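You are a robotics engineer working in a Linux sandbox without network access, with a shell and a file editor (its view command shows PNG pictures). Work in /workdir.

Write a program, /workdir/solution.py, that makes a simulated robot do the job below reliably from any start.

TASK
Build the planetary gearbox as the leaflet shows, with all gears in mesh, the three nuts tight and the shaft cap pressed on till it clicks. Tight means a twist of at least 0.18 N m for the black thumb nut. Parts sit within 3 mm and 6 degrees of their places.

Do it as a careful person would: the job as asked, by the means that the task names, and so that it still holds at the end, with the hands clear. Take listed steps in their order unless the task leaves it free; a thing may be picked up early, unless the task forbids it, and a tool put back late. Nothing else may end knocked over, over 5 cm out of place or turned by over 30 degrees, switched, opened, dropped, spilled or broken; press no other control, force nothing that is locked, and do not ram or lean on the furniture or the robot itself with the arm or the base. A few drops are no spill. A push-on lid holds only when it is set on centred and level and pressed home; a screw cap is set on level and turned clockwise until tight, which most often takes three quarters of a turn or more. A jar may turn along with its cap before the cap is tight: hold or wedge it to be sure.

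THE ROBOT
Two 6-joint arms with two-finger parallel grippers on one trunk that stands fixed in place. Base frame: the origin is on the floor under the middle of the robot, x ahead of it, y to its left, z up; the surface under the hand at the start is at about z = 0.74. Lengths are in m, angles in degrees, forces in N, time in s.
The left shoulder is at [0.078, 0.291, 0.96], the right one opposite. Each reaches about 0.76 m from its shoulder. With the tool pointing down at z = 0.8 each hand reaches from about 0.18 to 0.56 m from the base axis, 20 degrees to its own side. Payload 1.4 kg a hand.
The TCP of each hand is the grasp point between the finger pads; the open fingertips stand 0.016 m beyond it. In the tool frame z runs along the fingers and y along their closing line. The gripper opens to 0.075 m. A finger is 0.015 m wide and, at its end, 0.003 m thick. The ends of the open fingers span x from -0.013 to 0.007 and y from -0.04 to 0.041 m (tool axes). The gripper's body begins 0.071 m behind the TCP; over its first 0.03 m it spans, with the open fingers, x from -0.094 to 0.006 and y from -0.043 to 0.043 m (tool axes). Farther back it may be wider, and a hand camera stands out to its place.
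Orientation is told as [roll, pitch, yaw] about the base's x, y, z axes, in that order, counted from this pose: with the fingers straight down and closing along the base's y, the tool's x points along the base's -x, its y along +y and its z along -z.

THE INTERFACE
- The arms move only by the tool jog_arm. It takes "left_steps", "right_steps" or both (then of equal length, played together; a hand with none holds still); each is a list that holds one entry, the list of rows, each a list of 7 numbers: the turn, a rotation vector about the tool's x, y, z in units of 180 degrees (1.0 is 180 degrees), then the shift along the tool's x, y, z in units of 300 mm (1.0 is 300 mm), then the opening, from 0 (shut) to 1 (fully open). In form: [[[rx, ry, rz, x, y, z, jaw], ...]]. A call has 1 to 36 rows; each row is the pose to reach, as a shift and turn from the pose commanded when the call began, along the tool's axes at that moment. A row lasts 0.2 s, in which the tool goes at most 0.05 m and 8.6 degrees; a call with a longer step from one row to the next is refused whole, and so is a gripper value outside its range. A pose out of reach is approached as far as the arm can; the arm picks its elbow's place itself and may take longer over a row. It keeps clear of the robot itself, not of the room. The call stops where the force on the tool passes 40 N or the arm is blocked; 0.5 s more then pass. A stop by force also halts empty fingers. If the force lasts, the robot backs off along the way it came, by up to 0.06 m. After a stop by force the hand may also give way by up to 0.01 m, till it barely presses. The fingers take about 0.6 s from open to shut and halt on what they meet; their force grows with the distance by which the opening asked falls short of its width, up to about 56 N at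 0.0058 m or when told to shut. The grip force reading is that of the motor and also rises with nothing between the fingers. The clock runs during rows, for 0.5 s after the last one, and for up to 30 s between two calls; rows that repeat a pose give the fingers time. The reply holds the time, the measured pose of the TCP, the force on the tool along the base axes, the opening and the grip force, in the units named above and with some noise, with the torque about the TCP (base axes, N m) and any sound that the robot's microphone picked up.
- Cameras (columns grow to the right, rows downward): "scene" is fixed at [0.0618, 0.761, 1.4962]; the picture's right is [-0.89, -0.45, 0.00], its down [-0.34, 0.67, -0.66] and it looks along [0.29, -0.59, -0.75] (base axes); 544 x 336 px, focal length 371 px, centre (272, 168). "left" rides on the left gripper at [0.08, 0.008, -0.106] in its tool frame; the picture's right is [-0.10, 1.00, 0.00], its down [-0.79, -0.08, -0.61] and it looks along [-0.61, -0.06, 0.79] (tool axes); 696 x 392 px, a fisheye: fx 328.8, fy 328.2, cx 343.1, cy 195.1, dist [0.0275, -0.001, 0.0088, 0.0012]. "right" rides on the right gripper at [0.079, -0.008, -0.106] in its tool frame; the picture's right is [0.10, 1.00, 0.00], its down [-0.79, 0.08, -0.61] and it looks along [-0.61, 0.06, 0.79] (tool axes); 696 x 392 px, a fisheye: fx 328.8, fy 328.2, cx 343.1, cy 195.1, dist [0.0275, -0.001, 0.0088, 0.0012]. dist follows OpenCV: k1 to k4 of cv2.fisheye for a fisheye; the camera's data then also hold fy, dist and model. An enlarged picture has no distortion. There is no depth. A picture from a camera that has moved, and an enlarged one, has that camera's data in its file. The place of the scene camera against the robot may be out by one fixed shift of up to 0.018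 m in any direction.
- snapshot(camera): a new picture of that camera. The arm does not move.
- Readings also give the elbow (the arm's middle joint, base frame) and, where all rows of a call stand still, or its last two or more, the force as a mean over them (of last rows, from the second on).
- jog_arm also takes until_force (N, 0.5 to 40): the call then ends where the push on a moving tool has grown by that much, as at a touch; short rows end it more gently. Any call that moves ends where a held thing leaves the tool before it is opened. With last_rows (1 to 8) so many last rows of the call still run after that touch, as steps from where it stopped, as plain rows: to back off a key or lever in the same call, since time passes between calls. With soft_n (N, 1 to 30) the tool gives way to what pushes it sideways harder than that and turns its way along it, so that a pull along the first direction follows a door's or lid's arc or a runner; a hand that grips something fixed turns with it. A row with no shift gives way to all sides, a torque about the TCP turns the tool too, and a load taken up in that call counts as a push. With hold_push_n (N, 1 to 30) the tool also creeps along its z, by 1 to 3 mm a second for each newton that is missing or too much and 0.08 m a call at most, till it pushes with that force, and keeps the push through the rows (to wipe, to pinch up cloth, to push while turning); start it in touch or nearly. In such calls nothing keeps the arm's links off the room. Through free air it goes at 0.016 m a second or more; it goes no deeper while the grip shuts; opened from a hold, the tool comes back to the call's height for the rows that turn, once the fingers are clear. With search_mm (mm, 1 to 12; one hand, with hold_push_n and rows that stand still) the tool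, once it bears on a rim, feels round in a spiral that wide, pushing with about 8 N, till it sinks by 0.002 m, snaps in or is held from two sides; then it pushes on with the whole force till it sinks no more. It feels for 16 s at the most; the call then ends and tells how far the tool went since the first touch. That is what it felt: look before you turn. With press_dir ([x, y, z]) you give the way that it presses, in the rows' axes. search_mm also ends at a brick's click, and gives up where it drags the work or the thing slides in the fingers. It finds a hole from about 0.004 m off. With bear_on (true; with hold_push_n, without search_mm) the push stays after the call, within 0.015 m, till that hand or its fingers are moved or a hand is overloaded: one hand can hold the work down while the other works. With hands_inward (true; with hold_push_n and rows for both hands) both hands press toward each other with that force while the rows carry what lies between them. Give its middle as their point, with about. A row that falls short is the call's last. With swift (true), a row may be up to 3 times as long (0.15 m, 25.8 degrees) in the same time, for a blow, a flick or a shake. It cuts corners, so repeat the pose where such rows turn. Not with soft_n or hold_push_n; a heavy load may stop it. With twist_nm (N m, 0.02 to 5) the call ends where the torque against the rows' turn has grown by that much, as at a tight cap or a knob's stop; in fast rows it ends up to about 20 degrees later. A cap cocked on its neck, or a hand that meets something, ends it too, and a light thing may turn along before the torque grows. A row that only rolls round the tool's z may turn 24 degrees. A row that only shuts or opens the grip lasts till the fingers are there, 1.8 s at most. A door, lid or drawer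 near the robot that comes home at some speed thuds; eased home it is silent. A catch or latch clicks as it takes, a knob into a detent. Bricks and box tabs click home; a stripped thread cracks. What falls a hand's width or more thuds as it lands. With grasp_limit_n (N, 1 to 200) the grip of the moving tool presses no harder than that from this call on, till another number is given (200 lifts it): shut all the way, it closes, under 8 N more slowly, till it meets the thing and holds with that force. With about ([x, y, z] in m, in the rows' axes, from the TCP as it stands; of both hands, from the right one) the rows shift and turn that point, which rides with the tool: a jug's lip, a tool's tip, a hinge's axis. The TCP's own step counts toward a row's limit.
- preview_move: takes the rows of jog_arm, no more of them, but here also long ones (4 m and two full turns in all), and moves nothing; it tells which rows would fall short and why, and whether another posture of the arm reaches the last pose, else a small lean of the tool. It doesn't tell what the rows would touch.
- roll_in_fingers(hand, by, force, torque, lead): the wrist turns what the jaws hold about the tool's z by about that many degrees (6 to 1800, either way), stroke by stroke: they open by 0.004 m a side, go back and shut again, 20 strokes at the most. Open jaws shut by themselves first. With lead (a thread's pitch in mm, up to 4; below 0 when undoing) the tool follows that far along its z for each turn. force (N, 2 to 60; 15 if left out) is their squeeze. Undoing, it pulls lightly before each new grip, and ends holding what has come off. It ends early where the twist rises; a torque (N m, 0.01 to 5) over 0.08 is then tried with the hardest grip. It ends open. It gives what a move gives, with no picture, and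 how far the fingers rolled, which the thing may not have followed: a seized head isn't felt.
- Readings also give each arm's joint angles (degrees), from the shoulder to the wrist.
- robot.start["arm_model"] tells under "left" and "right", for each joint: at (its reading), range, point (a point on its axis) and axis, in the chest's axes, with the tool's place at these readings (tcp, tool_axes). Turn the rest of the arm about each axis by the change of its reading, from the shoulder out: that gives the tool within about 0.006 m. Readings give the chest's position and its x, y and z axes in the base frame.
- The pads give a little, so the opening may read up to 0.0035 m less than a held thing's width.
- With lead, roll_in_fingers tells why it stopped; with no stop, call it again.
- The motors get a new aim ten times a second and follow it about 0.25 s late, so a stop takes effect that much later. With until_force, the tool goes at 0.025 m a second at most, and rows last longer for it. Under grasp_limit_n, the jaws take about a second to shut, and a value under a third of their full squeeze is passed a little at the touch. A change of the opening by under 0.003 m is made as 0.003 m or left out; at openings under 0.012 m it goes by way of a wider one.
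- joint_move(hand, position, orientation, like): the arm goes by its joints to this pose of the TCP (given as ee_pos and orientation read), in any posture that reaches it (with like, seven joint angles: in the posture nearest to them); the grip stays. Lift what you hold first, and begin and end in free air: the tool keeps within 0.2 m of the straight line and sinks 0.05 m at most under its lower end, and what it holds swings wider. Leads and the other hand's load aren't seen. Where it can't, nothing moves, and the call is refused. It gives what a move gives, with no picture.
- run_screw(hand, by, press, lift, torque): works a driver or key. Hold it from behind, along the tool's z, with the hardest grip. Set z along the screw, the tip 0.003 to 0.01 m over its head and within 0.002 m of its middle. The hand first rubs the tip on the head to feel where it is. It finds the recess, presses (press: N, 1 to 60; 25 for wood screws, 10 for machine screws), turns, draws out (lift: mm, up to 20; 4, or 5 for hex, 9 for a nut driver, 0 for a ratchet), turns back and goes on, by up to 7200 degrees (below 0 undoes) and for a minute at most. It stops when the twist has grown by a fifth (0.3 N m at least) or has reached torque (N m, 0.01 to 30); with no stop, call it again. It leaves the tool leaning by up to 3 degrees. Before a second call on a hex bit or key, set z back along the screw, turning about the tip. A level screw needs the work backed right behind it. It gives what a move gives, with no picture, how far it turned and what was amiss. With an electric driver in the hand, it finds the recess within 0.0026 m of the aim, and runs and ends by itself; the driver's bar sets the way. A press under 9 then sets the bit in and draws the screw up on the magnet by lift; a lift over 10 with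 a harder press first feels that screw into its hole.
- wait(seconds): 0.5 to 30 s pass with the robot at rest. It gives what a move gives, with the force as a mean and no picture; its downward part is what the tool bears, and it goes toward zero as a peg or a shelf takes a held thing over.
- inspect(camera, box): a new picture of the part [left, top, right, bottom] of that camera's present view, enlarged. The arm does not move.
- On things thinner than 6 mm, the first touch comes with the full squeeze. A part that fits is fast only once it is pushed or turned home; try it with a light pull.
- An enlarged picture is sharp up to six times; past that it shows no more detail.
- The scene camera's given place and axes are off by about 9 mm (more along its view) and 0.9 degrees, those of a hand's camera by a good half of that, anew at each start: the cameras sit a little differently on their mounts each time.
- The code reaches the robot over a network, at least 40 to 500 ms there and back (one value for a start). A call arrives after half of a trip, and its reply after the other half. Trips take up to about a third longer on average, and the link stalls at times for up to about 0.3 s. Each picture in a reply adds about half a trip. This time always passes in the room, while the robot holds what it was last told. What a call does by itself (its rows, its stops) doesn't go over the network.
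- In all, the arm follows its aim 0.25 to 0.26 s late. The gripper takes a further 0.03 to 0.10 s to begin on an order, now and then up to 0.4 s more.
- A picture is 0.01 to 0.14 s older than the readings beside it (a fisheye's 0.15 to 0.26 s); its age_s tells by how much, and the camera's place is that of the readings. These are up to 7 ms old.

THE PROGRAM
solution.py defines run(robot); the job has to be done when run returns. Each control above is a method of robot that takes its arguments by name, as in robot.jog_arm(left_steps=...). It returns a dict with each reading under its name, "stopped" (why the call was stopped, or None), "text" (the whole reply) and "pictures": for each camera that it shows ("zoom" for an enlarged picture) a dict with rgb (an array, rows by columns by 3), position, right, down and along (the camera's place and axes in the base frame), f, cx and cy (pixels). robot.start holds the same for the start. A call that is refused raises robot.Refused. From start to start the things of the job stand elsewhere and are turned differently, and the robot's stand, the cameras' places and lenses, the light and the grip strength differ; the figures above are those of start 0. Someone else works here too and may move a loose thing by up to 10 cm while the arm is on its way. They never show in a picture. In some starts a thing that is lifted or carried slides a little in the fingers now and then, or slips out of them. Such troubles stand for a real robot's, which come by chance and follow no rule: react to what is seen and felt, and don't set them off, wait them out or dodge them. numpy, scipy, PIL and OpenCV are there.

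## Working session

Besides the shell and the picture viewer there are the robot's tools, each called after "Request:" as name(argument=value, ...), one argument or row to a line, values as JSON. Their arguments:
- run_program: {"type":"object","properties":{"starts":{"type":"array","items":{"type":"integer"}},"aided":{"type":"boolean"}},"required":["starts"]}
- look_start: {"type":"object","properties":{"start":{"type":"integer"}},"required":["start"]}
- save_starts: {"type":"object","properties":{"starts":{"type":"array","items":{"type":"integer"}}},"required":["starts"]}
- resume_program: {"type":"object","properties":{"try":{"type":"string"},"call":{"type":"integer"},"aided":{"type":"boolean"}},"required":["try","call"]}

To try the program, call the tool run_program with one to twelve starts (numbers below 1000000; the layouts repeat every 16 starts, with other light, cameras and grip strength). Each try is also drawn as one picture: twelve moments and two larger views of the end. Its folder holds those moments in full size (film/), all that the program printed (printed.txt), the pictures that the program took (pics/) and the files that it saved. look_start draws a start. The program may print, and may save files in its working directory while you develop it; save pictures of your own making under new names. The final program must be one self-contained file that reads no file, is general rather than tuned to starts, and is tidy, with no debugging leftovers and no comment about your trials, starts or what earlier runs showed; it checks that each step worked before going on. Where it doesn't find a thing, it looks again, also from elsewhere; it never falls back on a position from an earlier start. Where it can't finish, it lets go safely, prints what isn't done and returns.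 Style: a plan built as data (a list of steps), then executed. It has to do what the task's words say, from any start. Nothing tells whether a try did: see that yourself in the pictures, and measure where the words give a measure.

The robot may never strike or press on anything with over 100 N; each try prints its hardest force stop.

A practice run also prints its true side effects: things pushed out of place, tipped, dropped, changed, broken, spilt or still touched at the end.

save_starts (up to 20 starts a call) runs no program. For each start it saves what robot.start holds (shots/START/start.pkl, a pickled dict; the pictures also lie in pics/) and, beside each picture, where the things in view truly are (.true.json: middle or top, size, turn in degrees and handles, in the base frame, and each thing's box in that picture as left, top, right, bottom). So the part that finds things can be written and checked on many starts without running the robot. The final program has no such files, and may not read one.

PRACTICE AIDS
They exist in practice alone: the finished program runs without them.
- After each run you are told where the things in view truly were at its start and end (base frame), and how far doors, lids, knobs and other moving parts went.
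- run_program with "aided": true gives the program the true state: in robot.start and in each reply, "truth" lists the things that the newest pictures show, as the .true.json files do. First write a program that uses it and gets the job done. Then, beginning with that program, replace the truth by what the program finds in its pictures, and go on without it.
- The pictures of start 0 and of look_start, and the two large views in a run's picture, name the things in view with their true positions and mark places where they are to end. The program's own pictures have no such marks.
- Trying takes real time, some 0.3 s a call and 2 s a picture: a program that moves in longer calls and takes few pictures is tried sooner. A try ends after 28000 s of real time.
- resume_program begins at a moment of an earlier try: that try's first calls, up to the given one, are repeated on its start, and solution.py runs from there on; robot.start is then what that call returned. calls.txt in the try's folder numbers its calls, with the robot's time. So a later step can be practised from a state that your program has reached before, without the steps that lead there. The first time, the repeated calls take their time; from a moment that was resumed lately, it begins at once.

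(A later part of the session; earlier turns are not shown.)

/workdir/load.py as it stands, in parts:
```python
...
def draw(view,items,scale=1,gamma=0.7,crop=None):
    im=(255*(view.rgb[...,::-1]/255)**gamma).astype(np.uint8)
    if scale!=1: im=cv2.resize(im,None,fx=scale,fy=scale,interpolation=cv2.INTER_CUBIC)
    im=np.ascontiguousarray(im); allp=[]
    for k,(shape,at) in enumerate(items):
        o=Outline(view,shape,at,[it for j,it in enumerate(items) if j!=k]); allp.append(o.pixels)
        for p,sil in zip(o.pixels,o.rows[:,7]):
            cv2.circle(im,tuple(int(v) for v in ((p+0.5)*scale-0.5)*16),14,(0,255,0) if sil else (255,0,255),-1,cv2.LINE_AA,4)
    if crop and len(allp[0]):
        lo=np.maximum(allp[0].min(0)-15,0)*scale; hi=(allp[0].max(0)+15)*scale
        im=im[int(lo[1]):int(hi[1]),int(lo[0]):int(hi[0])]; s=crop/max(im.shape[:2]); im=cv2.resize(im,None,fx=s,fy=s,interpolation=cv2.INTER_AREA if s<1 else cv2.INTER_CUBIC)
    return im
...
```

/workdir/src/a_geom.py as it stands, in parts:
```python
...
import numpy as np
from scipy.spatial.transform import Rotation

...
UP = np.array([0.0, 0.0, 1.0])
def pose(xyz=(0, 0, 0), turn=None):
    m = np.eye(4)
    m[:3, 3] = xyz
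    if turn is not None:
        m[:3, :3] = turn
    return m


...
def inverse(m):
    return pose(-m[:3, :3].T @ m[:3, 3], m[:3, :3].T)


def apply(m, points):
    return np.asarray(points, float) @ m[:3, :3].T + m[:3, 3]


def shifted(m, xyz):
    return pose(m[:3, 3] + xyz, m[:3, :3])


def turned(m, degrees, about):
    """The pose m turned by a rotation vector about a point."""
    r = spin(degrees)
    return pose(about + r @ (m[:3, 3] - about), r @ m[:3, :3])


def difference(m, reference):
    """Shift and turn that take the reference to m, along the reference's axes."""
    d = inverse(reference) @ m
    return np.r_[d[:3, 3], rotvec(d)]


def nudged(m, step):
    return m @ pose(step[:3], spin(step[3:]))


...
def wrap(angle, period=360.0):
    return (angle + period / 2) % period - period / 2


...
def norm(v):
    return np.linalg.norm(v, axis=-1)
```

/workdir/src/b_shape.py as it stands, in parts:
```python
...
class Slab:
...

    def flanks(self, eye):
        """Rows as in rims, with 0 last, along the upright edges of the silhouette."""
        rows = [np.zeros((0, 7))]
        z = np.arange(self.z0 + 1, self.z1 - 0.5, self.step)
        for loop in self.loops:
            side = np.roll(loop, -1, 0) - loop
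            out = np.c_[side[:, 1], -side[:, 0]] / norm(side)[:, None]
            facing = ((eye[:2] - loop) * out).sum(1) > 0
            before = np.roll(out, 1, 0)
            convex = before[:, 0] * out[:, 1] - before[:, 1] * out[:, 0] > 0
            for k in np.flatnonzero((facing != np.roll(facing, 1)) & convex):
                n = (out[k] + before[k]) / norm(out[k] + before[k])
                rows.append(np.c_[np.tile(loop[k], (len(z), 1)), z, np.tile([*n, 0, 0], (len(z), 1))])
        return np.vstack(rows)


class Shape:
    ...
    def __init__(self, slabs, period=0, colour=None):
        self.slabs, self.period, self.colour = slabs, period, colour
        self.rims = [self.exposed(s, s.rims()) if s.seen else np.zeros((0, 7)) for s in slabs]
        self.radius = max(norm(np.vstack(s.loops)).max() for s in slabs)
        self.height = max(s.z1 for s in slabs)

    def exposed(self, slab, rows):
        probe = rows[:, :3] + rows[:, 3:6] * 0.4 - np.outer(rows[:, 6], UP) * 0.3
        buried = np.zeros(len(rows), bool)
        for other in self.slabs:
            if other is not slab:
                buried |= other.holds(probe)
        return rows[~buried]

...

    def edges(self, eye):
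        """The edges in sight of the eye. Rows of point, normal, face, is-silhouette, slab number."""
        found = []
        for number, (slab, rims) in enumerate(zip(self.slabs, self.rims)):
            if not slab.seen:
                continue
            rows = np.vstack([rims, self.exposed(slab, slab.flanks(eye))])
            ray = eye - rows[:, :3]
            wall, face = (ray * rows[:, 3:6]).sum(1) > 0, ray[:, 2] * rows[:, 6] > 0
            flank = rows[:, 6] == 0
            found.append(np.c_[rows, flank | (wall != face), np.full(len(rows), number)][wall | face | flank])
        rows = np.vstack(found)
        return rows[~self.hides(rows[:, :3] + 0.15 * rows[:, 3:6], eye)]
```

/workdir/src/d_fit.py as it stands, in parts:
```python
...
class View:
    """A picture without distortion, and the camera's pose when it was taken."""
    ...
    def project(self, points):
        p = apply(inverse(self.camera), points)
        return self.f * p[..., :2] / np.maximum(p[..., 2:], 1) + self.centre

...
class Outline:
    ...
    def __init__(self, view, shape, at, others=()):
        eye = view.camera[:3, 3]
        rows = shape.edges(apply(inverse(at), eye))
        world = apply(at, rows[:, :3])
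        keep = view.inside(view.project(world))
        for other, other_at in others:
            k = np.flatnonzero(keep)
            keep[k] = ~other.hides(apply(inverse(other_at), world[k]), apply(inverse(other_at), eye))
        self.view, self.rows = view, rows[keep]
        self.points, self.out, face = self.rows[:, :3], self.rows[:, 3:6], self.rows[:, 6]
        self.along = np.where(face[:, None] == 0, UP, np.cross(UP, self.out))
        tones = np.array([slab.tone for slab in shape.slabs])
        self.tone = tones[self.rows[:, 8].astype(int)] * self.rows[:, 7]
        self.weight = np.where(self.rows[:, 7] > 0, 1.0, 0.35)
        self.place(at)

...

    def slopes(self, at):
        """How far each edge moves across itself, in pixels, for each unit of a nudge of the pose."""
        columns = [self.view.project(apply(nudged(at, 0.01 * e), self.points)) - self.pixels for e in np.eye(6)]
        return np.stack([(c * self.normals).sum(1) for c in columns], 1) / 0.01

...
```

View /workdir/start0/pics/000_scene.png

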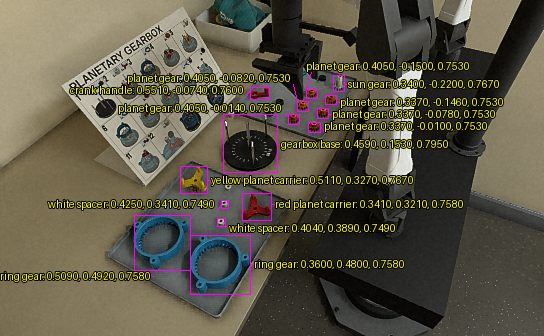

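View /workdir/start0/pics/000_left.png

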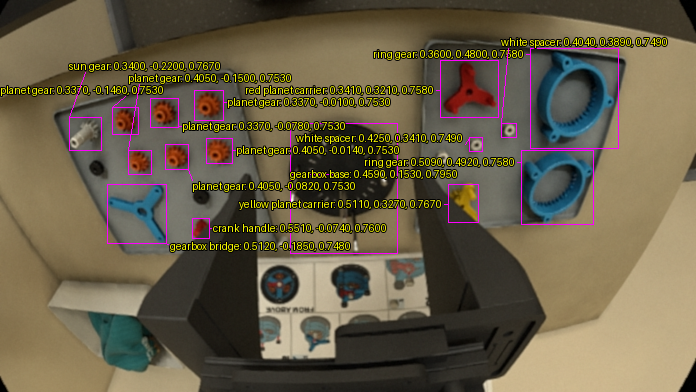

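View /workdir/start0/pics/000_right.png

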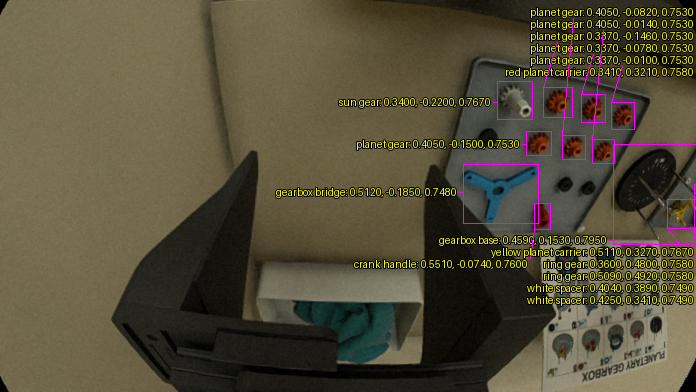

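```bash
cd /workdir && ls v shots/0 && python -c "
import json,glob
for s in range(16):
    f=glob.glob(f'shots/{s}/*.json')
    print(f) if s==0 else None
" && cat solution.py
```

```text
shots/0:
pics
start.pkl

v:
m.png
m2.png
m3.png
[]
import sys; sys.path.insert(0,'/workdir')
from dev import *
def run(robot):
    L=Arm(robot,'left'); R=Arm(robot,'right')
    T={t['name']:t for t in robot.start['truth']}
    B=np.array(T['gearbox base']['centre'])-[0,0,0.02]
    rng=np.random.default_rng(1)
    L.go(L.P,L.R,jaw=1,hold=1)
    for j in (1,0.5,0.2,0):
        L.go(L.P,L.R,jaw=j,hold=4); L.shot('fing',L.P+[0,0,-0.005],0.055 if j>0.4 else 0.03)
    L.jaw=1
    az=np.degrees(np.arctan2(B[1]-0.3,B[0]-0.06)); n=0
    while n<22:
        o=[rng.uniform(-12,12),rng.uniform(-30,10),az+rng.uniform(-85,85)]; d=rng.uniform(0.26,0.36); ang=rng.uniform(5,20)
        Rt=RofO(o); a=np.radians(ang); p=B-Rt@L.cR@np.array([0,-np.sin(a),np.cos(a)])*d-Rt@L.cp+np.r_[rng.uniform(-0.06,0.06,2),0]
        if not ok('left',p,Rt) or p[2]<0.89 or p[0]>B[0]+0.03: continue
        L.go(p,Rt,hold=3); L.shot('base',B,0.095); n+=1
    p0=B+[-0.03,0,0.13]
    for dv in [(0,0,0),(2,0,0),(4,0,0),(2,0,0),(0,0,0),(-2,0,0),(0,0,0),(0,2,0),(0,4,0),(0,2,0),(0,0,0),(0,0,3),(0,0,0),(0,0,-3)]:
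        L.go(p0+np.array(dv)/1000,[0,-10,az],hold=3); L.shot('fine',B,0.095)
    pickle.dump((L.log,T),open('log.pkl','wb'))
```

```bash
cd /workdir && ls shots/0/pics && head -c 900 shots/0/pics/*left.true.json && head -5 runs/006_start3/calls.txt && cat t4.py && python - <<'E'
import json,glob,numpy as np
for s in range(16):
    T={}
    for f in glob.glob(f'shots/{s}/pics/*.true.json'):
        j=json.load(open(f)); j=j if isinstance(j,list) else j.get('things',j)
        for t in j: T[(t['name'],tuple(t['centre']))]=t
    d={}
    for (n,c),t in T.items(): d.setdefault(n,[]).append(np.array(c[:2])*1000)
    f=lambda n:' '.join('(%d,%d)'%tuple(c) for c in sorted(map(tuple,d.get(n,[]))))
    P=np.array(d['planet gear'])
    print(s,'B',f('gearbox base'),'P x%d-%d y%d..%d'%(P[:,0].min(),P[:,0].max(),P[:,1].min(),P[:,1].max()),'S',f('sun gear'),'Br',f('gearbox bridge'),'C',f('crank handle'),'R',f('ring gear'),'red',f('red planet carrier'),'y',f('yellow planet carrier'))
E
```

```text
000_left.json
000_left.png
000_left.true.json
000_right.json
000_right.png
000_right.true.json
000_scene.json
000_scene.png
000_scene.true.json
{"time_s": 0.0, "things": [{"name": "gearbox base", "centre": [0.459, 0.153, 0.795], "size": [0.15, 0.15, 0.11], "yaw": -80.0, "tilt": 0, "foot_top_z": [0.74, 0.85], "box": [290, 123, 397, 253]}, {"name": "red planet carrier", "centre": [0.341, 0.321, 0.758], "size": [0.069, 0.062, 0.028], "yaw": -81.0, "tilt": 0, "foot_top_z": [0.744, 0.772], "box": [440, 60, 498, 117]}, {"name": "yellow planet carrier", "centre": [0.511, 0.327, 0.767], "size": [0.069, 0.062, 0.046], "yaw": -106.0, "tilt": 0, "foot_top_z": [0.744, 0.79], "box": [448, 184, 478, 222]}, {"name": "ring gear", "centre": [0.36, 0.48, 0.758], "size": [0.123, 0.124, 0.028], "yaw": -119.0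, "tilt": 0, "foot_top_z": [0.744, 0.772], "box": [530, 48, 618, 148]}, {"name": "planet gear", "centre": [0.337, -0.01, 0.753], "size": [0.034, 0.034, 0.019], "yaw": -90.0, "tilt": 0, "foot_top_z": [0.744, 0.763], "box": [194, 90, 223, 120]}, {1 1.0 s jog_arm
2 2.6 s jog_arm
3 2.7 s inspect
4 4.3 s jog_arm
5 4.4 s inspect
from load import *
from dev import RofO
L=[e for e in pickle.load(open('runs/005_start2/log.pkl','rb')) if e['tag']=='grip']
def rect(e,ax,c,us,zs,k=6):
    v=view_of(e['pic']); T=pose(np.array(e['pos'])*1000,RofO(e['ori']))
    U,Z=np.meshgrid(np.arange(*us,1/k),np.arange(*zs,1/k)); P=np.zeros(U.shape+(3,)); P[...,ax]=U; P[...,1-ax]=c; P[...,2]=Z
    im=cv2.remap((255*(v.rgb[...,::-1]/255)**0.55).astype(np.uint8),v.project(apply(T,P)).astype(np.float32),None,cv2.INTER_CUBIC)
    for u in range(us[0],us[1],10): cv2.line(im,((u-us[0])*k,0),((u-us[0])*k,9999),(0,0,255) if u==0 else (0,200,0),1); cv2.putText(im,str(u),((u-us[0])*k+2,12),0,0.4,(0,0,0))
    for z in range(zs[0],zs[1],10): cv2.line(im,(0,(z-zs[0])*k),(9999,(z-zs[0])*k),(0,0,255) if z==0 else (0,200,0),1); cv2.putText(im,str(z),(2,(z-zs[0])*k-2),0,0.4,(0,0,0))
    return im
a=[rect(L[1],0,38,(-100,30),(-80,30)),rect(L[5],1,5,(-40,40),(-80,30))]
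cv2.imwrite('v/m.png',np.hstack(a))
ims=[]
for r in (3,13):
    for e in [e for e in pickle.load(open(f'runs/006_start{r}/log.pkl','rb'))[0] if e['tag']=='fing'][::3]:
        ims.append((255*(e['pic']['rgb'][...,::-1]/255)**0.55).astype(np.uint8))
mont(ims,4,'v/m2.png',0.65)
0 B (459,153) P x337-405 y-150..-10 S (340,-220) Br (512,-185) C (551,-74) R (360,480) (509,492) red (341,321) y (511,327)
1 B (427,47) P x287-355 y-250..-110 S (290,-320) Br (462,-285) C (515,-128) R (320,430) (470,433) red (292,272) y (462,268)
2 B (342,107) P x237-305 y-200..-60 S (240,-270) Br (412,-235) C (440,-76) R (276,479) (425,491) red (258,319) y (428,326)
3 B (381,172) P x287-355 y-150..-10 S (290,-220) Br (462,-185) C (489,-30) R (318,517) (467,530) red (299,358) y (469,365)
4 B (511,107) P x321-397 y-201..-57 S (319,-267) Br (494,-242) C (543,-90) R (350,446) (499,457) red (330,287) y (500,292)
5 B (580,160) P x380-452 y-154..-12 S (380,-222) Br (554,-192) C (591,-41) R (417,528) (566,523) red (380,371) y (550,359)
6 B (482,90) P x387-455 y-200..-60 S (390,-270) Br (562,-235) C (605,-93) R (444,487) (594,480) red (405,331) y (574,316)
7 B (487,207) P x329-398 y-103..37 S (332,-173) Br (505,-139) C (558,-10) R (374,589) (523,577) red (330,434) y (499,414)
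8 B (365,61) P x280-370 y-257..-107 S (270,-315) Br (445,-311) C (517,-207) R (321,393) (470,411) red (307,234) y (477,246)
9 B (469,1) P x287-355 y-300..-160 S (290,-370) Br (462,-335) C (502,-179) R (330,381) (480,378) red (294,225) y (464,214)
10 B (529,43) P x387-455 y-250..-110 S (390,-320) Br (562,-285) C (602,-129) R (419,390) (567,409) red (406,230) y (576,244)
11 B (416,53) P x287-355 y-250..-110 S (290,-320) Br (462,-285) C (495,-127) R (322,443) (471,456) red (304,283) y (474,291)
12 B (388,109) P x272-346 y-207..-65 S (272,-275) Br (446,-247) C (703,-173) R (320,429) (468,450) red (309,269) y (479,285)
13 B (441,83) P x337-405 y-200..-60 S (340,-270) Br (512,-235) C (546,-98) R (360,462) (509,472) red (338,303) y (509,307)
14 B (396,97) P x279-350 y-202..-63 S (287,-273) Br (458,-234) C (494,-78) R (323,462) (472,453) red (281,307) y (451,289)
15 B (419,213) P x337-405 y-100..40 S (340,-170) Br (512,-135) C (547,13) R (371,533) (520,547) red (354,373) y (524,382)
```

```bash
cd /workdir && python - <<'E'
import pickle,numpy as np,json,glob
for s in range(16):
    d=pickle.load(open(f'shots/{s}/start.pkl','rb'))
    j=json.load(open(glob.glob(f'shots/{s}/pics/*left.true.json')[0]))
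    print(s,d['chest position'],d['chest axes'][0],d['left_ee_pos'],d['right_ee_pos'],d['left_orientation'],{t['foot_top_z'][0] for t in j['things']},round(d['pictures']['left']['f'],1))
print([k for k in d]); p=d['pictures']['left']; print({k:v for k,v in p.items() if k!='rgb'})
print(d['arm_model']['left'])
L,T=pickle.load(open('runs/006_start3/log.pkl','rb'))
print({k:v for k,v in L[5]['pic'].items() if k!='rgb'},L[5]['pos'],L[5]['ori'])
E
```

```text
0 [0.0001, -0.0, 0.9602] [1.0, 0.0, 0.0] [0.2975, 0.1513, 1.025] [0.2807, -0.4329, 1.0148] [-0.2, 0.0, -0.1] {0.74, 0.744} 328.8
1 [0.0, 0.0, 0.9601] [1.0, 0.0004, 0.0] [0.2592, 0.0885, 1.0061] [0.2779, -0.1845, 1.0063] [0.1, -0.2, -0.1] {0.74, 0.744} 328.8
2 [0.0, 0.0002, 0.9602] [1.0, 0.0004, 0.0] [0.3046, 0.1366, 0.9626] [0.3063, -0.1341, 0.9628] [-0.3, 0.0, -0.1] {0.74, 0.744} 328.8
3 [-0.0001, -0.0001, 0.96] [1.0, 0.0004, 0.0] [0.3025, 0.1412, 0.9628] [0.2634, -0.0736, 0.989] [-0.3, 0.0, 0.0] {0.74, 0.744} 328.8
4 [-0.0001, 0.0001, 0.9599] [1.0, 0.0, 0.0] [0.3187, 0.1001, 0.9626] [0.3522, -0.1788, 0.9629] [0.2, -0.1, -0.1] {0.74, 0.744} 328.8
5 [-0.0001, -0.0, 0.9602] [1.0, 0.0, 0.0] [0.305, 0.1377, 0.9625] [0.2735, -0.442, 1.0119] [0.0, -0.2, -0.1] {0.74, 0.744} 328.8
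6 [-0.0001, 0.0, 0.9598] [1.0, 0.0, 0.0] [0.3055, 0.137, 0.9629] [0.2646, -0.4536, 0.9935] [0.1, -0.2, -0.1] {0.74, 0.744} 328.8
7 [0.0, 0.0001, 0.9601] [1.0, 0.0004, 0.0] [0.3321, 0.2153, 0.9625] [0.3239, -0.0832, 0.9631] [0.1, -0.1, 0.0] {0.74, 0.744} 328.8
8 [-0.0001, -0.0001, 0.9601] [1.0, 0.0, 0.0] [0.268, 0.0557, 0.9628] [0.3347, -0.2101, 0.9628] [0.1, -0.2, -0.2] {0.74, 0.744} 328.8
9 [0.0001, -0.0, 0.9599] [1.0, 0.0, 0.0] [0.2718, 0.0349, 0.985] [0.3569, -0.3008, 0.9628] [-0.1, -0.2, -0.1] {0.74, 0.744} 328.8
10 [0.0, 0.0, 0.9601] [1.0, 0.0004, 0.0] [0.26, 0.0849, 1.0061] [0.3027, -0.141, 1.0064] [0.0, -0.1, -0.1] {0.74, 0.744} 328.8
11 [0.0001, 0.0, 0.9602] [1.0, 0.0004, 0.0] [0.2696, 0.0476, 1.0062] [0.2806, -0.1813, 1.0062] [-0.1, -0.2, -0.1] {0.74, 0.744} 328.8
12 [0.0, 0.0002, 0.96] [1.0, 0.0, 0.0] [0.3153, 0.1089, 0.9629] [0.3123, -0.1182, 0.9628] [-0.2, 0.1, -0.2] {0.74, 0.744} 328.8
13 [0.0001, -0.0, 0.96] [1.0, 0.0, 0.0] [0.3182, 0.1022, 0.9627] [0.3017, -0.1431, 0.9626] [-0.3, -0.1, -0.1] {0.74, 0.744} 328.8
14 [-0.0002, 0.0001, 0.96] [1.0, 0.0004, 0.0] [0.2989, 0.1492, 1.0062] [0.3084, -0.1282, 1.0059] [-0.1, -0.1, -0.1] {0.74, 0.744} 328.8
15 [-0.0003, 0.0002, 0.9598] [1.0, 0.0, 0.0] [0.2907, 0.1646, 0.9859] [0.2623, -0.0758, 1.0211] [0.0, 0.1, -0.1] {0.74, 0.744} 328.8
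['stopped', 'text', 'time', 'left_ee_pos', 'left_orientation', 'left_contact_force', 'left_wrist_torque', 'left_finger_gap', 'left_finger_force', 'left_joint angles', 'left_elbow', 'right_ee_pos', 'right_orientation', 'right_contact_force', 'right_wrist_torque', 'right_finger_gap', 'right_finger_force', 'right_joint angles', 'right_elbow', 'chest position', 'chest axes', 'pictures', 'arm_model']
{'position': array([0.2113, 0.1717, 1.092 ]), 'right': array([9.99e-02, 9.95e-01, 2.00e-04]), 'down': array([ 0.788 , -0.0792,  0.6106]), 'along': array([ 0.6075, -0.0609, -0.792 ]), 'f': 328.8, 'cx': 343.1, 'cy': 195.1, 'fy': 328.2, 'dist': array([ 0.0275, -0.001 ,  0.0088,  0.0012]), 'model': 'fisheye', 'age_s': 0.207}
{'at': [26.27, 7.51, 0.0, 95.26, 77.37, 89.98, 26.14], 'range': [[-148.0, 173.0], [-88.0, 118.0], [0.0, 0.0], [2.0, 175.0], [-88.0, 88.0], [2.0, 178.0], [-118.0, 118.0]], 'point': [[0.06, 0.3, -0.0409], [0.0779, 0.2911, 0.0], [0.0779, 0.2911, 0.0], [0.1089, 0.2759, 0.2617], [0.335, 0.1643, 0.2661], [0.3703, 0.1469, 0.192], [0.3348, 0.1644, 0.1568]], 'axis': [[0.0, 0.0, -1.0], [0.4425, 0.8967, 0.0], [0.0, 0.0, 0.0], [0.4425, 0.8967, 0.0], [0.4425, 0.8967, 0.0], [0.8967, -0.4425, -0.0025], [0.0023, -0.0008, 1.0]], 'slides': [False, False, False, False, False, False, False], 'tcp': [0.2905, 0.1646, 0.0259], 'tool_axes': [[-1.0, 0.0022, 0.0023], [0.0022, 1.0, 0.0008], [-0.0023, 0.0008, -1.0]]}
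{'position': array([0.4243, 0.3788, 1.0576]), 'right': array([ 0.9515, -0.3069, -0.0202]), 'down': array([-0.2011, -0.6704,  0.7142]), 'along': array([-0.2327, -0.6755, -0.6996]), 'f': 1180.2, 'cx': 235.6, 'cy': 560.9, 'age_s': 0.206} [0.3933, 0.2907, 0.9637] [-2.0, -7.7, -102.1]
```

```bash
cd /workdir && sed -i 's/^from scipy.spatial.transform import Rotation/from scipy.linalg import block_diag\nfrom scipy.spatial import ConvexHull\nfrom scipy.spatial.transform import Rotation/' src/a_geom.py && cat > src/e_hand.py <<'E'
# ------------------------------------------------------------------ the hand (tool frame, mm)

JAW = 75.0


class Block:
    """A convex solid."""

    def __init__(self, corners):
        self.corners = np.array(list(corners), float)
        self.planes = np.unique(ConvexHull(self.corners).equations.round(4), axis=0)

    def crossing(self, p, direction, margin):
        """The t at which the lines p + t * direction enter and leave this solid, grown by a margin."""
        rate = direction @ self.planes[:, :3].T
        rate = np.where(np.abs(rate) < 1e-9, 1e-9, rate)
        t = (margin - self.planes[:, 3] - p @ self.planes[:, :3].T) / rate
        return np.where(rate < 0, t, -np.inf).max(1), np.where(rate > 0, t, np.inf).min(1)

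    def hides(self, p, eye):
        enter, leave = self.crossing(p, eye - p, 0.8)
        return (leave > np.maximum(enter, 0)) & (enter < 1)


def box(xs, ys, zs):
    return Block(itertools.product(xs, ys, zs))


FINGER_FRONT = 7.0
FINGER_LEVELS = [(16, -5, 1.8), (0, -21, 4.7), (-30, -53, 15.5), (-47, -90, 23), (-56, -94, 27)]  # z, back edge, thickness
FINGER = [Block((x, y, z) for z, back, thick in pair for x in (FINGER_FRONT, back) for y in (0, thick))
          for pair in zip(FINGER_LEVELS, FINGER_LEVELS[1:])]
PALM = box((-96, 8), (-64, 64), (-105, -55))
CAMERA_AND_WRIST = [box((66, 106), (-26, 26), (-140, -95)), box((-80, 66), (-34, 34), (-200, -105))]


def hand_blocks(tool, gap):
    """The blocks of the fingers and the palm, each with its pose."""
    sides = [tool @ pose((0, sign * gap / 2, 0), np.diag([1, sign, 1])) for sign in (1, -1)]
    return [(block, side) for side in sides for block in FINGER] + [(PALM, tool)]


def headroom(tool, gap, points, margin):
    """By how much the hand has to stay above a pose if it is to come straight down clear of the points."""
    points = points[norm(points[:, :2] - tool[:2, 3]) < 190]
    need = 0.0
    for block, at in hand_blocks(tool, gap) + [(block, tool) for block in CAMERA_AND_WRIST]:
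        corners = apply(at, block.corners)
        near = ((points > corners.min(0) - 2 * margin).all(1) & (points[:, :2] < corners.max(0)[:2] + 2 * margin).all(1))
        if near.any():
            enter, leave = block.crossing(apply(inverse(at), points[near]), -at[2, :3], margin)
            need = max(need, leave[leave > enter].max(initial=0))
    return need


def lowest_point(tool, gap):
    blocks = hand_blocks(tool, gap) + [(block, shifted(tool, -15 * UP)) for block in CAMERA_AND_WRIST]
    return min(apply(at, block.corners)[:, 2].min() for block, at in blocks)


class Fingertips:
    """The outline of the open fingers' ends as the hand's own camera sees it; fitted like a shape."""
    radius, period = 40.0, 360

    def __init__(self, gap):
        (z0, back0, thick0), (z1, back1, thick1) = FINGER_LEVELS[:2]
        line = np.array([(FINGER_FRONT, thick1, z1), (FINGER_FRONT, thick0, z0), (back0, 0, z0), (back1, 0, z1)])
        rows = []
        for sign in (1, -1):
            corners = (line + (0, gap / 2, 0)) * (1, sign, 1)
            for a, b, away in zip(corners, corners[1:], [(0, sign, 0), (0, sign, 1), (0, -sign, 0)]):
                rows += [[*(a + t * (b - a)), *((b - a) / norm(b - a)), *away, 1, -1] for t in np.linspace(0.1, 0.9, 20)]
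        self.rows = np.array(rows)

    def edges(self, eye):
        return self.rows


def attitude(yaw, tilt, bank=0.0):
    """The tool's axes with the fingers down, turned by yaw, their tips swung ahead by tilt and aside by bank."""
    return Rotation.from_euler("xyz", [bank, -tilt, yaw], degrees=True).as_matrix() @ np.diag([-1.0, 1.0, -1.0])


def angles_of(tool):
    bank, pitch, yaw = Rotation.from_matrix(tool[:3, :3] @ np.diag([-1.0, 1.0, -1.0])).as_euler("xyz", degrees=True)
    return np.array([yaw, -pitch, bank])
E
python - <<'E'
import re
s=open('/workdir/src/b_shape.py').read()
old=s[s.index('    def edges(self, eye):'):]
new='''    def edges(self, eye):
        """The edges in sight of the eye. Rows of point, direction along, direction away, is-silhouette, tone."""
        found = []
        for slab, rims in zip(self.slabs, self.rims):
            if not slab.seen:
                continue
            rows = np.vstack([rims, self.exposed(slab, slab.flanks(eye))])
            point, out, face = rows[:, :3], rows[:, 3:6], rows[:, 6]
            wall, level = ((eye - point) * out).sum(1) > 0, (eye[2] - point[:, 2]) * face > 0
            silhouette = (face == 0) | (wall != level)
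            along = np.where(face[:, None] == 0, UP, out @ [[0, 1, 0], [-1, 0, 0], [0, 0, 0]])
            rows = np.c_[point, along, out + np.outer(face, UP), silhouette, slab.tone * silhouette]
            found.append(rows[wall | level | (face == 0)])
        rows = np.vstack(found)
        return rows[~self.hides(rows[:, :3] + 0.15 * rows[:, 6:9] * (1, 1, 0), eye)]
'''
s=s.replace(old,new)
s=s.replace('''        self.height = max(s.z1 for s in slabs)
''','''        self.height = max(s.z1 for s in slabs)
        self.skin = np.vstack([s.skin() for s in slabs if s.z1 - s.z0 > 1])
''')
s=s.replace('''    def flanks(self, eye):''','''    def skin(self):
        """Points all over the walls, some 2.5 mm apart."""
        xy = self.rims()
        xy = xy[xy[:, 6] > 0][::max(1, int(2.5 / self.step)), :2]
        return np.vstack([np.c_[xy, np.full(len(xy), z)] for z in np.arange(self.z1, self.z0, -5.0)])

    def flanks(self, eye):''')
open('/workdir/src/b_shape.py','w').write(s)
s=open('/workdir/src/d_fit.py').read()
old=s[s.index('        self.view, self.rows = view, rows[keep]'):s.index('    def slopes(self, at):')]
new='''        self.view, rows = view, rows[keep]
        self.points, self.along, self.away, self.tone = rows[:, :3], rows[:, 3:6], rows[:, 6:9], rows[:, 10]
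        self.weight = np.where(rows[:, 9] > 0, 1.0, 0.35)
        self.place(at)

    def place(self, at):
        self.pixels = self.view.project(apply(at, self.points))
        along, away = (self.view.project(apply(at, self.points + 0.05 * d)) - self.pixels for d in (self.along, self.away))
        self.normals = np.c_[along[:, 1], -along[:, 0]] / (norm(along)[:, None] + 1e-9)
        self.normals *= np.where((away * self.normals).sum(1) < 0, -1, 1)[:, None]

'''
s=s.replace(old,new)
open('/workdir/src/d_fit.py','w').write(s)
s=open('/workdir/load.py').read()
s=s.replace("zip(o.pixels,o.rows[:,7])","zip(o.pixels,o.weight>0.5)")
open('/workdir/load.py','w').write(s)
E
cat > src/f_arm.py <<'E'
# ------------------------------------------------------------------ what is believed of the arms and the parts


class Belief:
    """One Gaussian over all the small corrections: the arms' errors and the places of the parts."""

    def __init__(self):
        self.mean, self.spread = np.zeros(0), np.zeros((0, 0))

    def add(self, sigmas):
        slot = np.arange(len(sigmas)) + len(self.mean)
        self.mean = np.r_[self.mean, np.zeros(len(sigmas))]
        self.spread = block_diag(self.spread, np.diag(np.square(sigmas)))
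        return slot

    def renew(self, slot, sigmas):
        self.mean[slot] = self.spread[slot] = self.spread[:, slot] = 0
        self.loosen(slot, sigmas)

    def loosen(self, slot, sigmas):
        self.spread[slot, slot] += np.square(sigmas)

    def slopes(self, seen, slots):
        """How the pose that the function seen returns is nudged by each correction."""
        now, slopes = seen(), np.zeros((6, len(self.mean)))
        for k in set(slots):
            self.mean[k] += 1e-3
            slopes[:, k] = difference(seen(), now) / 1e-3
            self.mean[k] -= 1e-3
        return slopes

    def absorb(self, slopes, before, step, after):
        """Takes in that a pose, expected with the spread before, lay a step away with the spread after."""
        gain = self.spread @ slopes.T @ np.linalg.inv(before)
        self.mean += gain @ step
        self.spread -= gain @ (before - after) @ gain.T
        self.spread = (self.spread + self.spread.T) / 2


class Body:
    """A part, at a pose that is told from what it rests on: the room, another part or a hand."""

    def __init__(self, belief, kind, at, sigmas):
        self.belief, self.kind, self.shape = belief, kind, SHAPES[kind]
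        self.slot = belief.add(sigmas)
        self.parent, self.anchor = None, at

    def attach(self, parent, at, sigmas):
        self.parent, self.anchor = parent, inverse(parent.at()) @ at if parent else at
        self.belief.renew(self.slot, sigmas)

    def local(self):
        return nudged(self.anchor, self.belief.mean[self.slot])

    def at(self):
        return self.parent.at() @ self.local() if self.parent else self.local()

    def slots(self):
        return [*self.slot, *(self.parent.slots() if self.parent else ())]


# ------------------------------------------------------------------ the arms

UPPER_ARM, FOREARM, WRIST, ELBOW_OFFSET = 264.0, 252.3, 73.9, 13.75
TOOL_FROM_WRIST = np.array([44.0, 0.0, 166.4])
ARM_ERRORS = [8, 8, 5, 1, 1, 0.5, 0.3, 0.6, 0.6, 2.5, 1.5, 3, 1.5, 1.5]  # footing, joint zeros, sag of the wrist
MOUNT_ERRORS = [5, 5, 5, 0.5, 0.5, 0.5]
JOINT_PLAY = [0.08, 0.04, 0.05, 0.08, 0.08, 0.1]


def unit(degrees, a, b):
    return np.cos(np.radians(degrees)) * a + np.sin(np.radians(degrees)) * b


def arccos(value):
    return np.degrees(np.arccos(np.clip(value, -1, 1)))


def arctan(y, x):
    return np.degrees(np.arctan2(y, x))


def camera_of(picture):
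    axes = Rotation.from_matrix(np.c_[picture["right"], picture["down"], picture["along"]])
    return pose(1000 * np.asarray(picture["position"]), axes.as_matrix())


class Arm:
    """An arm that is told true poses; it commands the readings that its learnt errors call for."""

    def __init__(self, robot, side, belief):
        self.robot, self.side, self.belief = robot, side, belief
        self.sign = 1 if side == "left" else -1
        self.shoulder = 1000 * np.array(robot.start["chest position"]) + (60, 300 * self.sign, 0)
        self.errors, self.mount_error, self.play = (belief.add(s) for s in (ARM_ERRORS, MOUNT_ERRORS, JOINT_PLAY))
        self.read(robot.start)
        self.lens = robot.start["pictures"].get(side) or robot.snapshot(camera=side)["pictures"][side]
        self.mount = inverse(self.reading) @ camera_of(self.lens)
        self.opening, self.load = self.gap, None

    def read(self, reply):
        bank, pitch, yaw = reply[self.side + "_orientation"]
        self.reading = pose(1000 * np.array(reply[self.side + "_ee_pos"]), attitude(yaw, -pitch, bank))
        self.gap = 1000 * reply[self.side + "_finger_gap"]
        self.force = np.array(reply[self.side + "_contact_force"])
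        self.torque = np.array(reply[self.side + "_wrist_torque"])

    def posture(self, tool):
        """The bend of elbow and wrist and the roll for a reading of the tool, and each joint's point and axis."""
        x, _, z = tool[:3, :3].T
        wrist = apply(tool, -TOOL_FROM_WRIST)
        out = (wrist - self.shoulder) * (1, 1, 0)
        out /= norm(out)
        across = np.array([-out[1], out[0], 0])
        pitch = arctan(z @ out, z[2]) % 360
        shoulder, knuckle = self.shoulder + 20 * out, wrist - WRIST * unit(pitch, UP, out)
        span = knuckle - shoulder
        bend = arccos((span @ span - UPPER_ARM ** 2 - FOREARM ** 2) / (2 * UPPER_ARM * FOREARM))
        rise = arctan(span @ out, span[2]) - arccos((UPPER_ARM ** 2 + span @ span - FOREARM ** 2) / (2 * UPPER_ARM * norm(span)))
        swing = unit(pitch + 90, UP, out)
        roll = arctan(x @ np.cross(z, swing), x @ swing)
        axes = [(self.shoulder, UP), (shoulder, across), (shoulder + UPPER_ARM * unit(rise, UP, out), across),
                (knuckle, across), (wrist, swing), (wrist, z)]
        return (bend, pitch - rise - bend - ELBOW_OFFSET, roll), axes

    def true(self, reading):
        """Where the tool really is at a reading."""
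        errors = self.belief.mean[self.errors]
        _, axes = self.posture(reading)
        weight_at = apply(reading, (-44, 0, -96))
        sag = [errors[12 + k] * np.cross(weight_at - point, -0.009 * UP) @ axis for k, (point, axis) in enumerate(axes[3:5])]
        turns = errors[6:12] + self.belief.mean[self.play] + [0, 0, 0, *sag, 0]
        for (point, axis), turn in zip(axes[::-1], turns[::-1]):
            reading = turned(reading, axis * turn, point)
        return shifted(turned(reading, errors[3:6], self.shoulder), errors[:3])

    def reading_for(self, tool, rounds=3):
        reading = tool
        for _ in range(rounds):
            reading = reading @ inverse(self.true(reading)) @ tool
        return reading

    def ease(self, tool):
        """Degrees to spare before a joint's limit at a true pose; below zero it is out of reach."""
        reading = self.reading_for(tool, 1)
        (bend, pitch, roll), _ = self.posture(reading)
        if reading[0, 3] < 170:
            return -90.0
        return min(bend - 14, 148 - bend, 86 - abs(pitch), 115 - abs(roll))

    def at(self):
        return self.true(self.reading)

    def slots(self):
        return [*self.errors, *self.play]

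    def camera(self):
        return self.at() @ nudged(self.mount, self.belief.mean[self.mount_error])

    def bearing(self, point):
        return arctan(*(point - self.shoulder)[1::-1])

    def follow(self, path, rest=1, **options):
        """Goes through true poses, one a row, and returns the last reply."""
        path = [*path, *[path[-1]] * rest]
        while path:
            steps = [difference(self.reading_for(tool), self.reading) for tool in path[:36]]
            count = next((k for k, step in enumerate(steps) if norm(step[3:]) > 168), len(steps))
            rows = [[*step[3:] / 180, *step[:3] / 300, self.opening / JAW] for step in steps[:count]]
            reply = self.robot.jog_arm(**{self.side + "_steps": [rows]}, **options)
            self.read(reply)
            self.belief.loosen(self.play, JOINT_PLAY)
            path = [] if reply["stopped"] else path[count:]
        self.belief.renew(self.play, JOINT_PLAY)
        return reply

    def line(self, start, end, stride=30.0, swing=6.5):
        """Poses from start to end, at most a stride (mm) and a swing (degrees) apart."""
        a, b = angles_of(start), angles_of(end)
        for angles, tool in ((a, start), (b, end)):
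            angles[0] = self.bearing(tool[:3, 3]) + wrap(angles[0] - self.bearing(tool[:3, 3]))
        count = int(max(norm(end[:3, 3] - start[:3, 3]) / stride, norm(b - a) / swing)) + 1
        return [pose(start[:3, 3] + t * (end[:3, 3] - start[:3, 3]), attitude(*(a + t * (b - a))))
                for t in np.arange(1, count + 1) / count]

    def move(self, *stations, stride=30.0, **options):
        stations = [self.at(), *stations]
        return self.follow([p for a, b in zip(stations, stations[1:]) for p in self.line(a, b, stride)], **options)

    def set_opening(self, opening, **options):
        self.opening = float(np.clip(opening, 0, JAW))
        reply = self.robot.jog_arm(**{self.side + "_steps": [[[0] * 6 + [self.opening / JAW]]]}, **options)
        self.read(reply)

    def look(self, point, radius):
        """An enlarged picture of the ball round a point, or None if the camera doesn't see it."""
        x, y, z = seen = apply(inverse(self.camera()), point)
        height, width = self.lens["rgb"].shape[:2]
        off_axis = np.arctan2(np.hypot(x, y), z)
        middle = (self.lens["cx"], self.lens["cy"]) + self.lens["f"] * off_axis * np.array([x, y]) / np.hypot(x, y)
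        half = np.clip(self.lens["f"] * np.arctan2(radius, norm(seen)), 58, height / 2)
        if (middle < 0).any() or (middle > (width, height)).any():
            return None
        middle = np.clip(middle, half, (width - half, height - half))
        reply = self.robot.inspect(camera=self.side, box=[int(v) for v in (*(middle - half), *(middle + half))])
        self.read(reply)
        picture = reply["pictures"]["zoom"]
        return View(picture["rgb"], picture["f"], picture["cx"], picture["cy"], self.camera())
E
cat > build.py <<'E'
"""build.py main.py [nohooks] -> solution.py"""
import glob,sys
parts=[open(f).read().rstrip()+'\n' for f in sorted(glob.glob('/workdir/src/[a-y]_*.py'))]
extra=[open(f).read().rstrip()+'\n' for f in sys.argv[1:]]
open('/workdir/solution.py','w').write('\n\n'.join(parts+extra))
E
cat > m_collect.py <<'E'
import pickle
TABLE=740.0
def vantage(arm, point, distance, turn=0.0, bank=0.0, least=-10):
    for tilt in range(least, 50, 5):
        axes = attitude(arm.bearing(point) + turn, tilt, bank)
        tool = pose(point - axes @ (distance * np.array([-0.33, 0, 0.944]) + arm.mount[:3, 3]), axes)
        if tool[2,3] > TABLE+150 and arm.ease(tool) > 3: return tool
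def run(robot):
    B=Belief(); A={s:Arm(robot,s,B) for s in ('left','right')}; log=[]
    def park(a): a.move(pose((270,440*a.sign,970),attitude(a.sign*30,0)),stride=45)
    def shot(a,tag,p,r):
        v=a.look(p,r); log.append(dict(tag=tag,side=a.side,reading=a.reading,gap=a.gap,rgb=v.rgb.astype(np.uint8),f=v.f,c=v.centre,p=p))
    for side,other,tiles in (('right','left',[(450,-220),(300,-330),(300,-110),(500,-400),(500,-30),(640,-250),(640,-60)]),('left','right',[(420,430),(330,250),(330,520),(530,540),(530,300),(450,90)])):
        a=A[side]; park(A[other]); a.opening=JAW
        for k,t in enumerate(tiles):
            p=np.r_[t,TABLE]; tool=vantage(a,p,350,-0.6*a.bearing(p))
            if tool is None: print('no vantage',t); continue
            r=a.move(tool,stride=45); e=difference(a.at(),tool)
            if norm(e)>3 or r['stopped']: print(side,t,e.round(1),r['stopped'])
            shot(a,'tile',p,125)
            if k==0:
                shot(a,'tips',apply(a.at(),(0,0,8)),52)
                for turn,bank,least in ((-70,0,-10),(-30,15,15),(30,-15,15),(70,0,-10)):
                    tool=vantage(a,p,290,turn,bank,least)
                    if tool is None: print('no vantage',turn); continue
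                    a.move(tool,stride=45); shot(a,'cal',p,110)
    pickle.dump((log,{k:v for k,v in robot.start.items()}),open('log.pkl','wb'))
    print('done',len(log))
E
python build.py m_collect.py && python - <<'E'
import sys; sys.path.insert(0,'/workdir')
from load import *
exec(open('m_collect.py').read())
from dev import ik
class Fake:
    start=pickle.load(open('shots/0/start.pkl','rb'))
B=Belief(); a=Arm(Fake,'left',B); print(a.posture(a.reading)[0],Fake.start['left_joint angles'],a.mount)
import time; t=time.time(); [a.ease(a.reading) for _ in range(100)]; print((time.time()-t)*10,'ms')
for side,tiles in (('right',[(450,-220),(300,-330),(300,-110),(500,-400),(500,-30),(640,-250),(640,-60)]),('left',[(420,430),(330,250),(330,520),(530,540),(530,300),(450,90)])):
    a=Arm(Fake,side,B)
    for t in tiles:
        p=np.r_[t,740.]; v=vantage(a,p,350,-0.6*a.bearing(p)); print(t,None if v is None else (v[:3,3],angles_of(v)))
    p=np.r_[tiles[0],740.]
    for turn,bank,least in ((-70,0,-10),(-30,15,15),(30,-15,15),(70,0,-10)):
        v=vantage(a,p,290,turn,bank,least); print('cal',None if v is None else (v[:3,3],angles_of(v)))
E
```

```text
(np.float64(68.65413398818747), np.float64(86.62570323599282), np.float64(-27.673062286039876)) [27.7, 10.9, 0.0, 82.3, 86.7, 89.8, 27.6] [[  -0.1    -0.79   -0.61   78.71]
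 [   1.     -0.08   -0.06    7.49]
 [  -0.     -0.61    0.79 -105.83]
 [   0.      0.      0.      1.  ]]
0.2462458610534668 ms
(450, -220) (array([ 413.77, -216.21,  964.12]), array([ 4.64, -0.  ,  0.  ]))
(300, -330) (array([ 303.99, -323.48,  966.93]), array([ -2.85, -10.  ,   0.  ]))
(300, -110) (array([ 282.66, -107.8 ,  966.38]), array([15.35, -5.  ,  0.  ]))
(500, -400) (array([ 445.62, -388.39,  960.14]), array([-5.12,  5.  ,  0.  ]))
(500, -30) (array([426.15, -39.66, 954.49]), array([12.62, 10.  , -0.  ]))
(640, -250) (array([ 547.23, -246.48,  947.21]), array([ 1.97, 15.  ,  0.  ]))
(640, -60) (array([513.35, -73.25, 927.99]), array([ 8.99, 25.  ,  0.  ]))
cal (array([ 462.69, -227.83,  907.71]), array([-58.4, -10. ,   0. ]))
cal (array([ 383.54, -236.74,  893.79]), array([-18.4,  15. ,  15. ]))
cal (array([ 374.39, -220.5 ,  890.44]), array([ 41.6,  15. , -15. ]))
cal (array([ 445.31, -205.84,  907.71]), array([ 81.6, -10. ,  -0. ]))
(420, 430) (array([384.6 , 417.49, 964.57]), array([ 7.94, -0.  ,  0.  ]))
(330, 250) (array([312.42, 243.78, 966.92]), array([-4.2, -5. ,  0. ]))
(330, 520) (array([315.59, 508.17, 966.92]), array([15.67, -5.  ,  0.  ]))
(530, 540) (array([457.52, 518.52, 954.77]), array([10.82, 10.  ,  0.  ]))
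(530, 300) (array([473.78, 292.51, 960.51]), array([0., 5., 0.]))
(450, 90) (array([393.4 ,  93.69, 960.51]), array([-11.32,   5.  ,   0.  ]))
cal (array([422.22, 415.65, 908.33]), array([-50.14, -10.  ,  -0.  ]))
cal (array([354.09, 390.28, 890.41]), array([-10.14,  15.  ,  15.  ]))
cal (array([354.34, 408.33, 894.16]), array([ 49.86,  15.  , -15.  ]))
cal (array([427.52, 442.41, 908.33]), array([ 89.86, -10.  ,   0.  ]))
```

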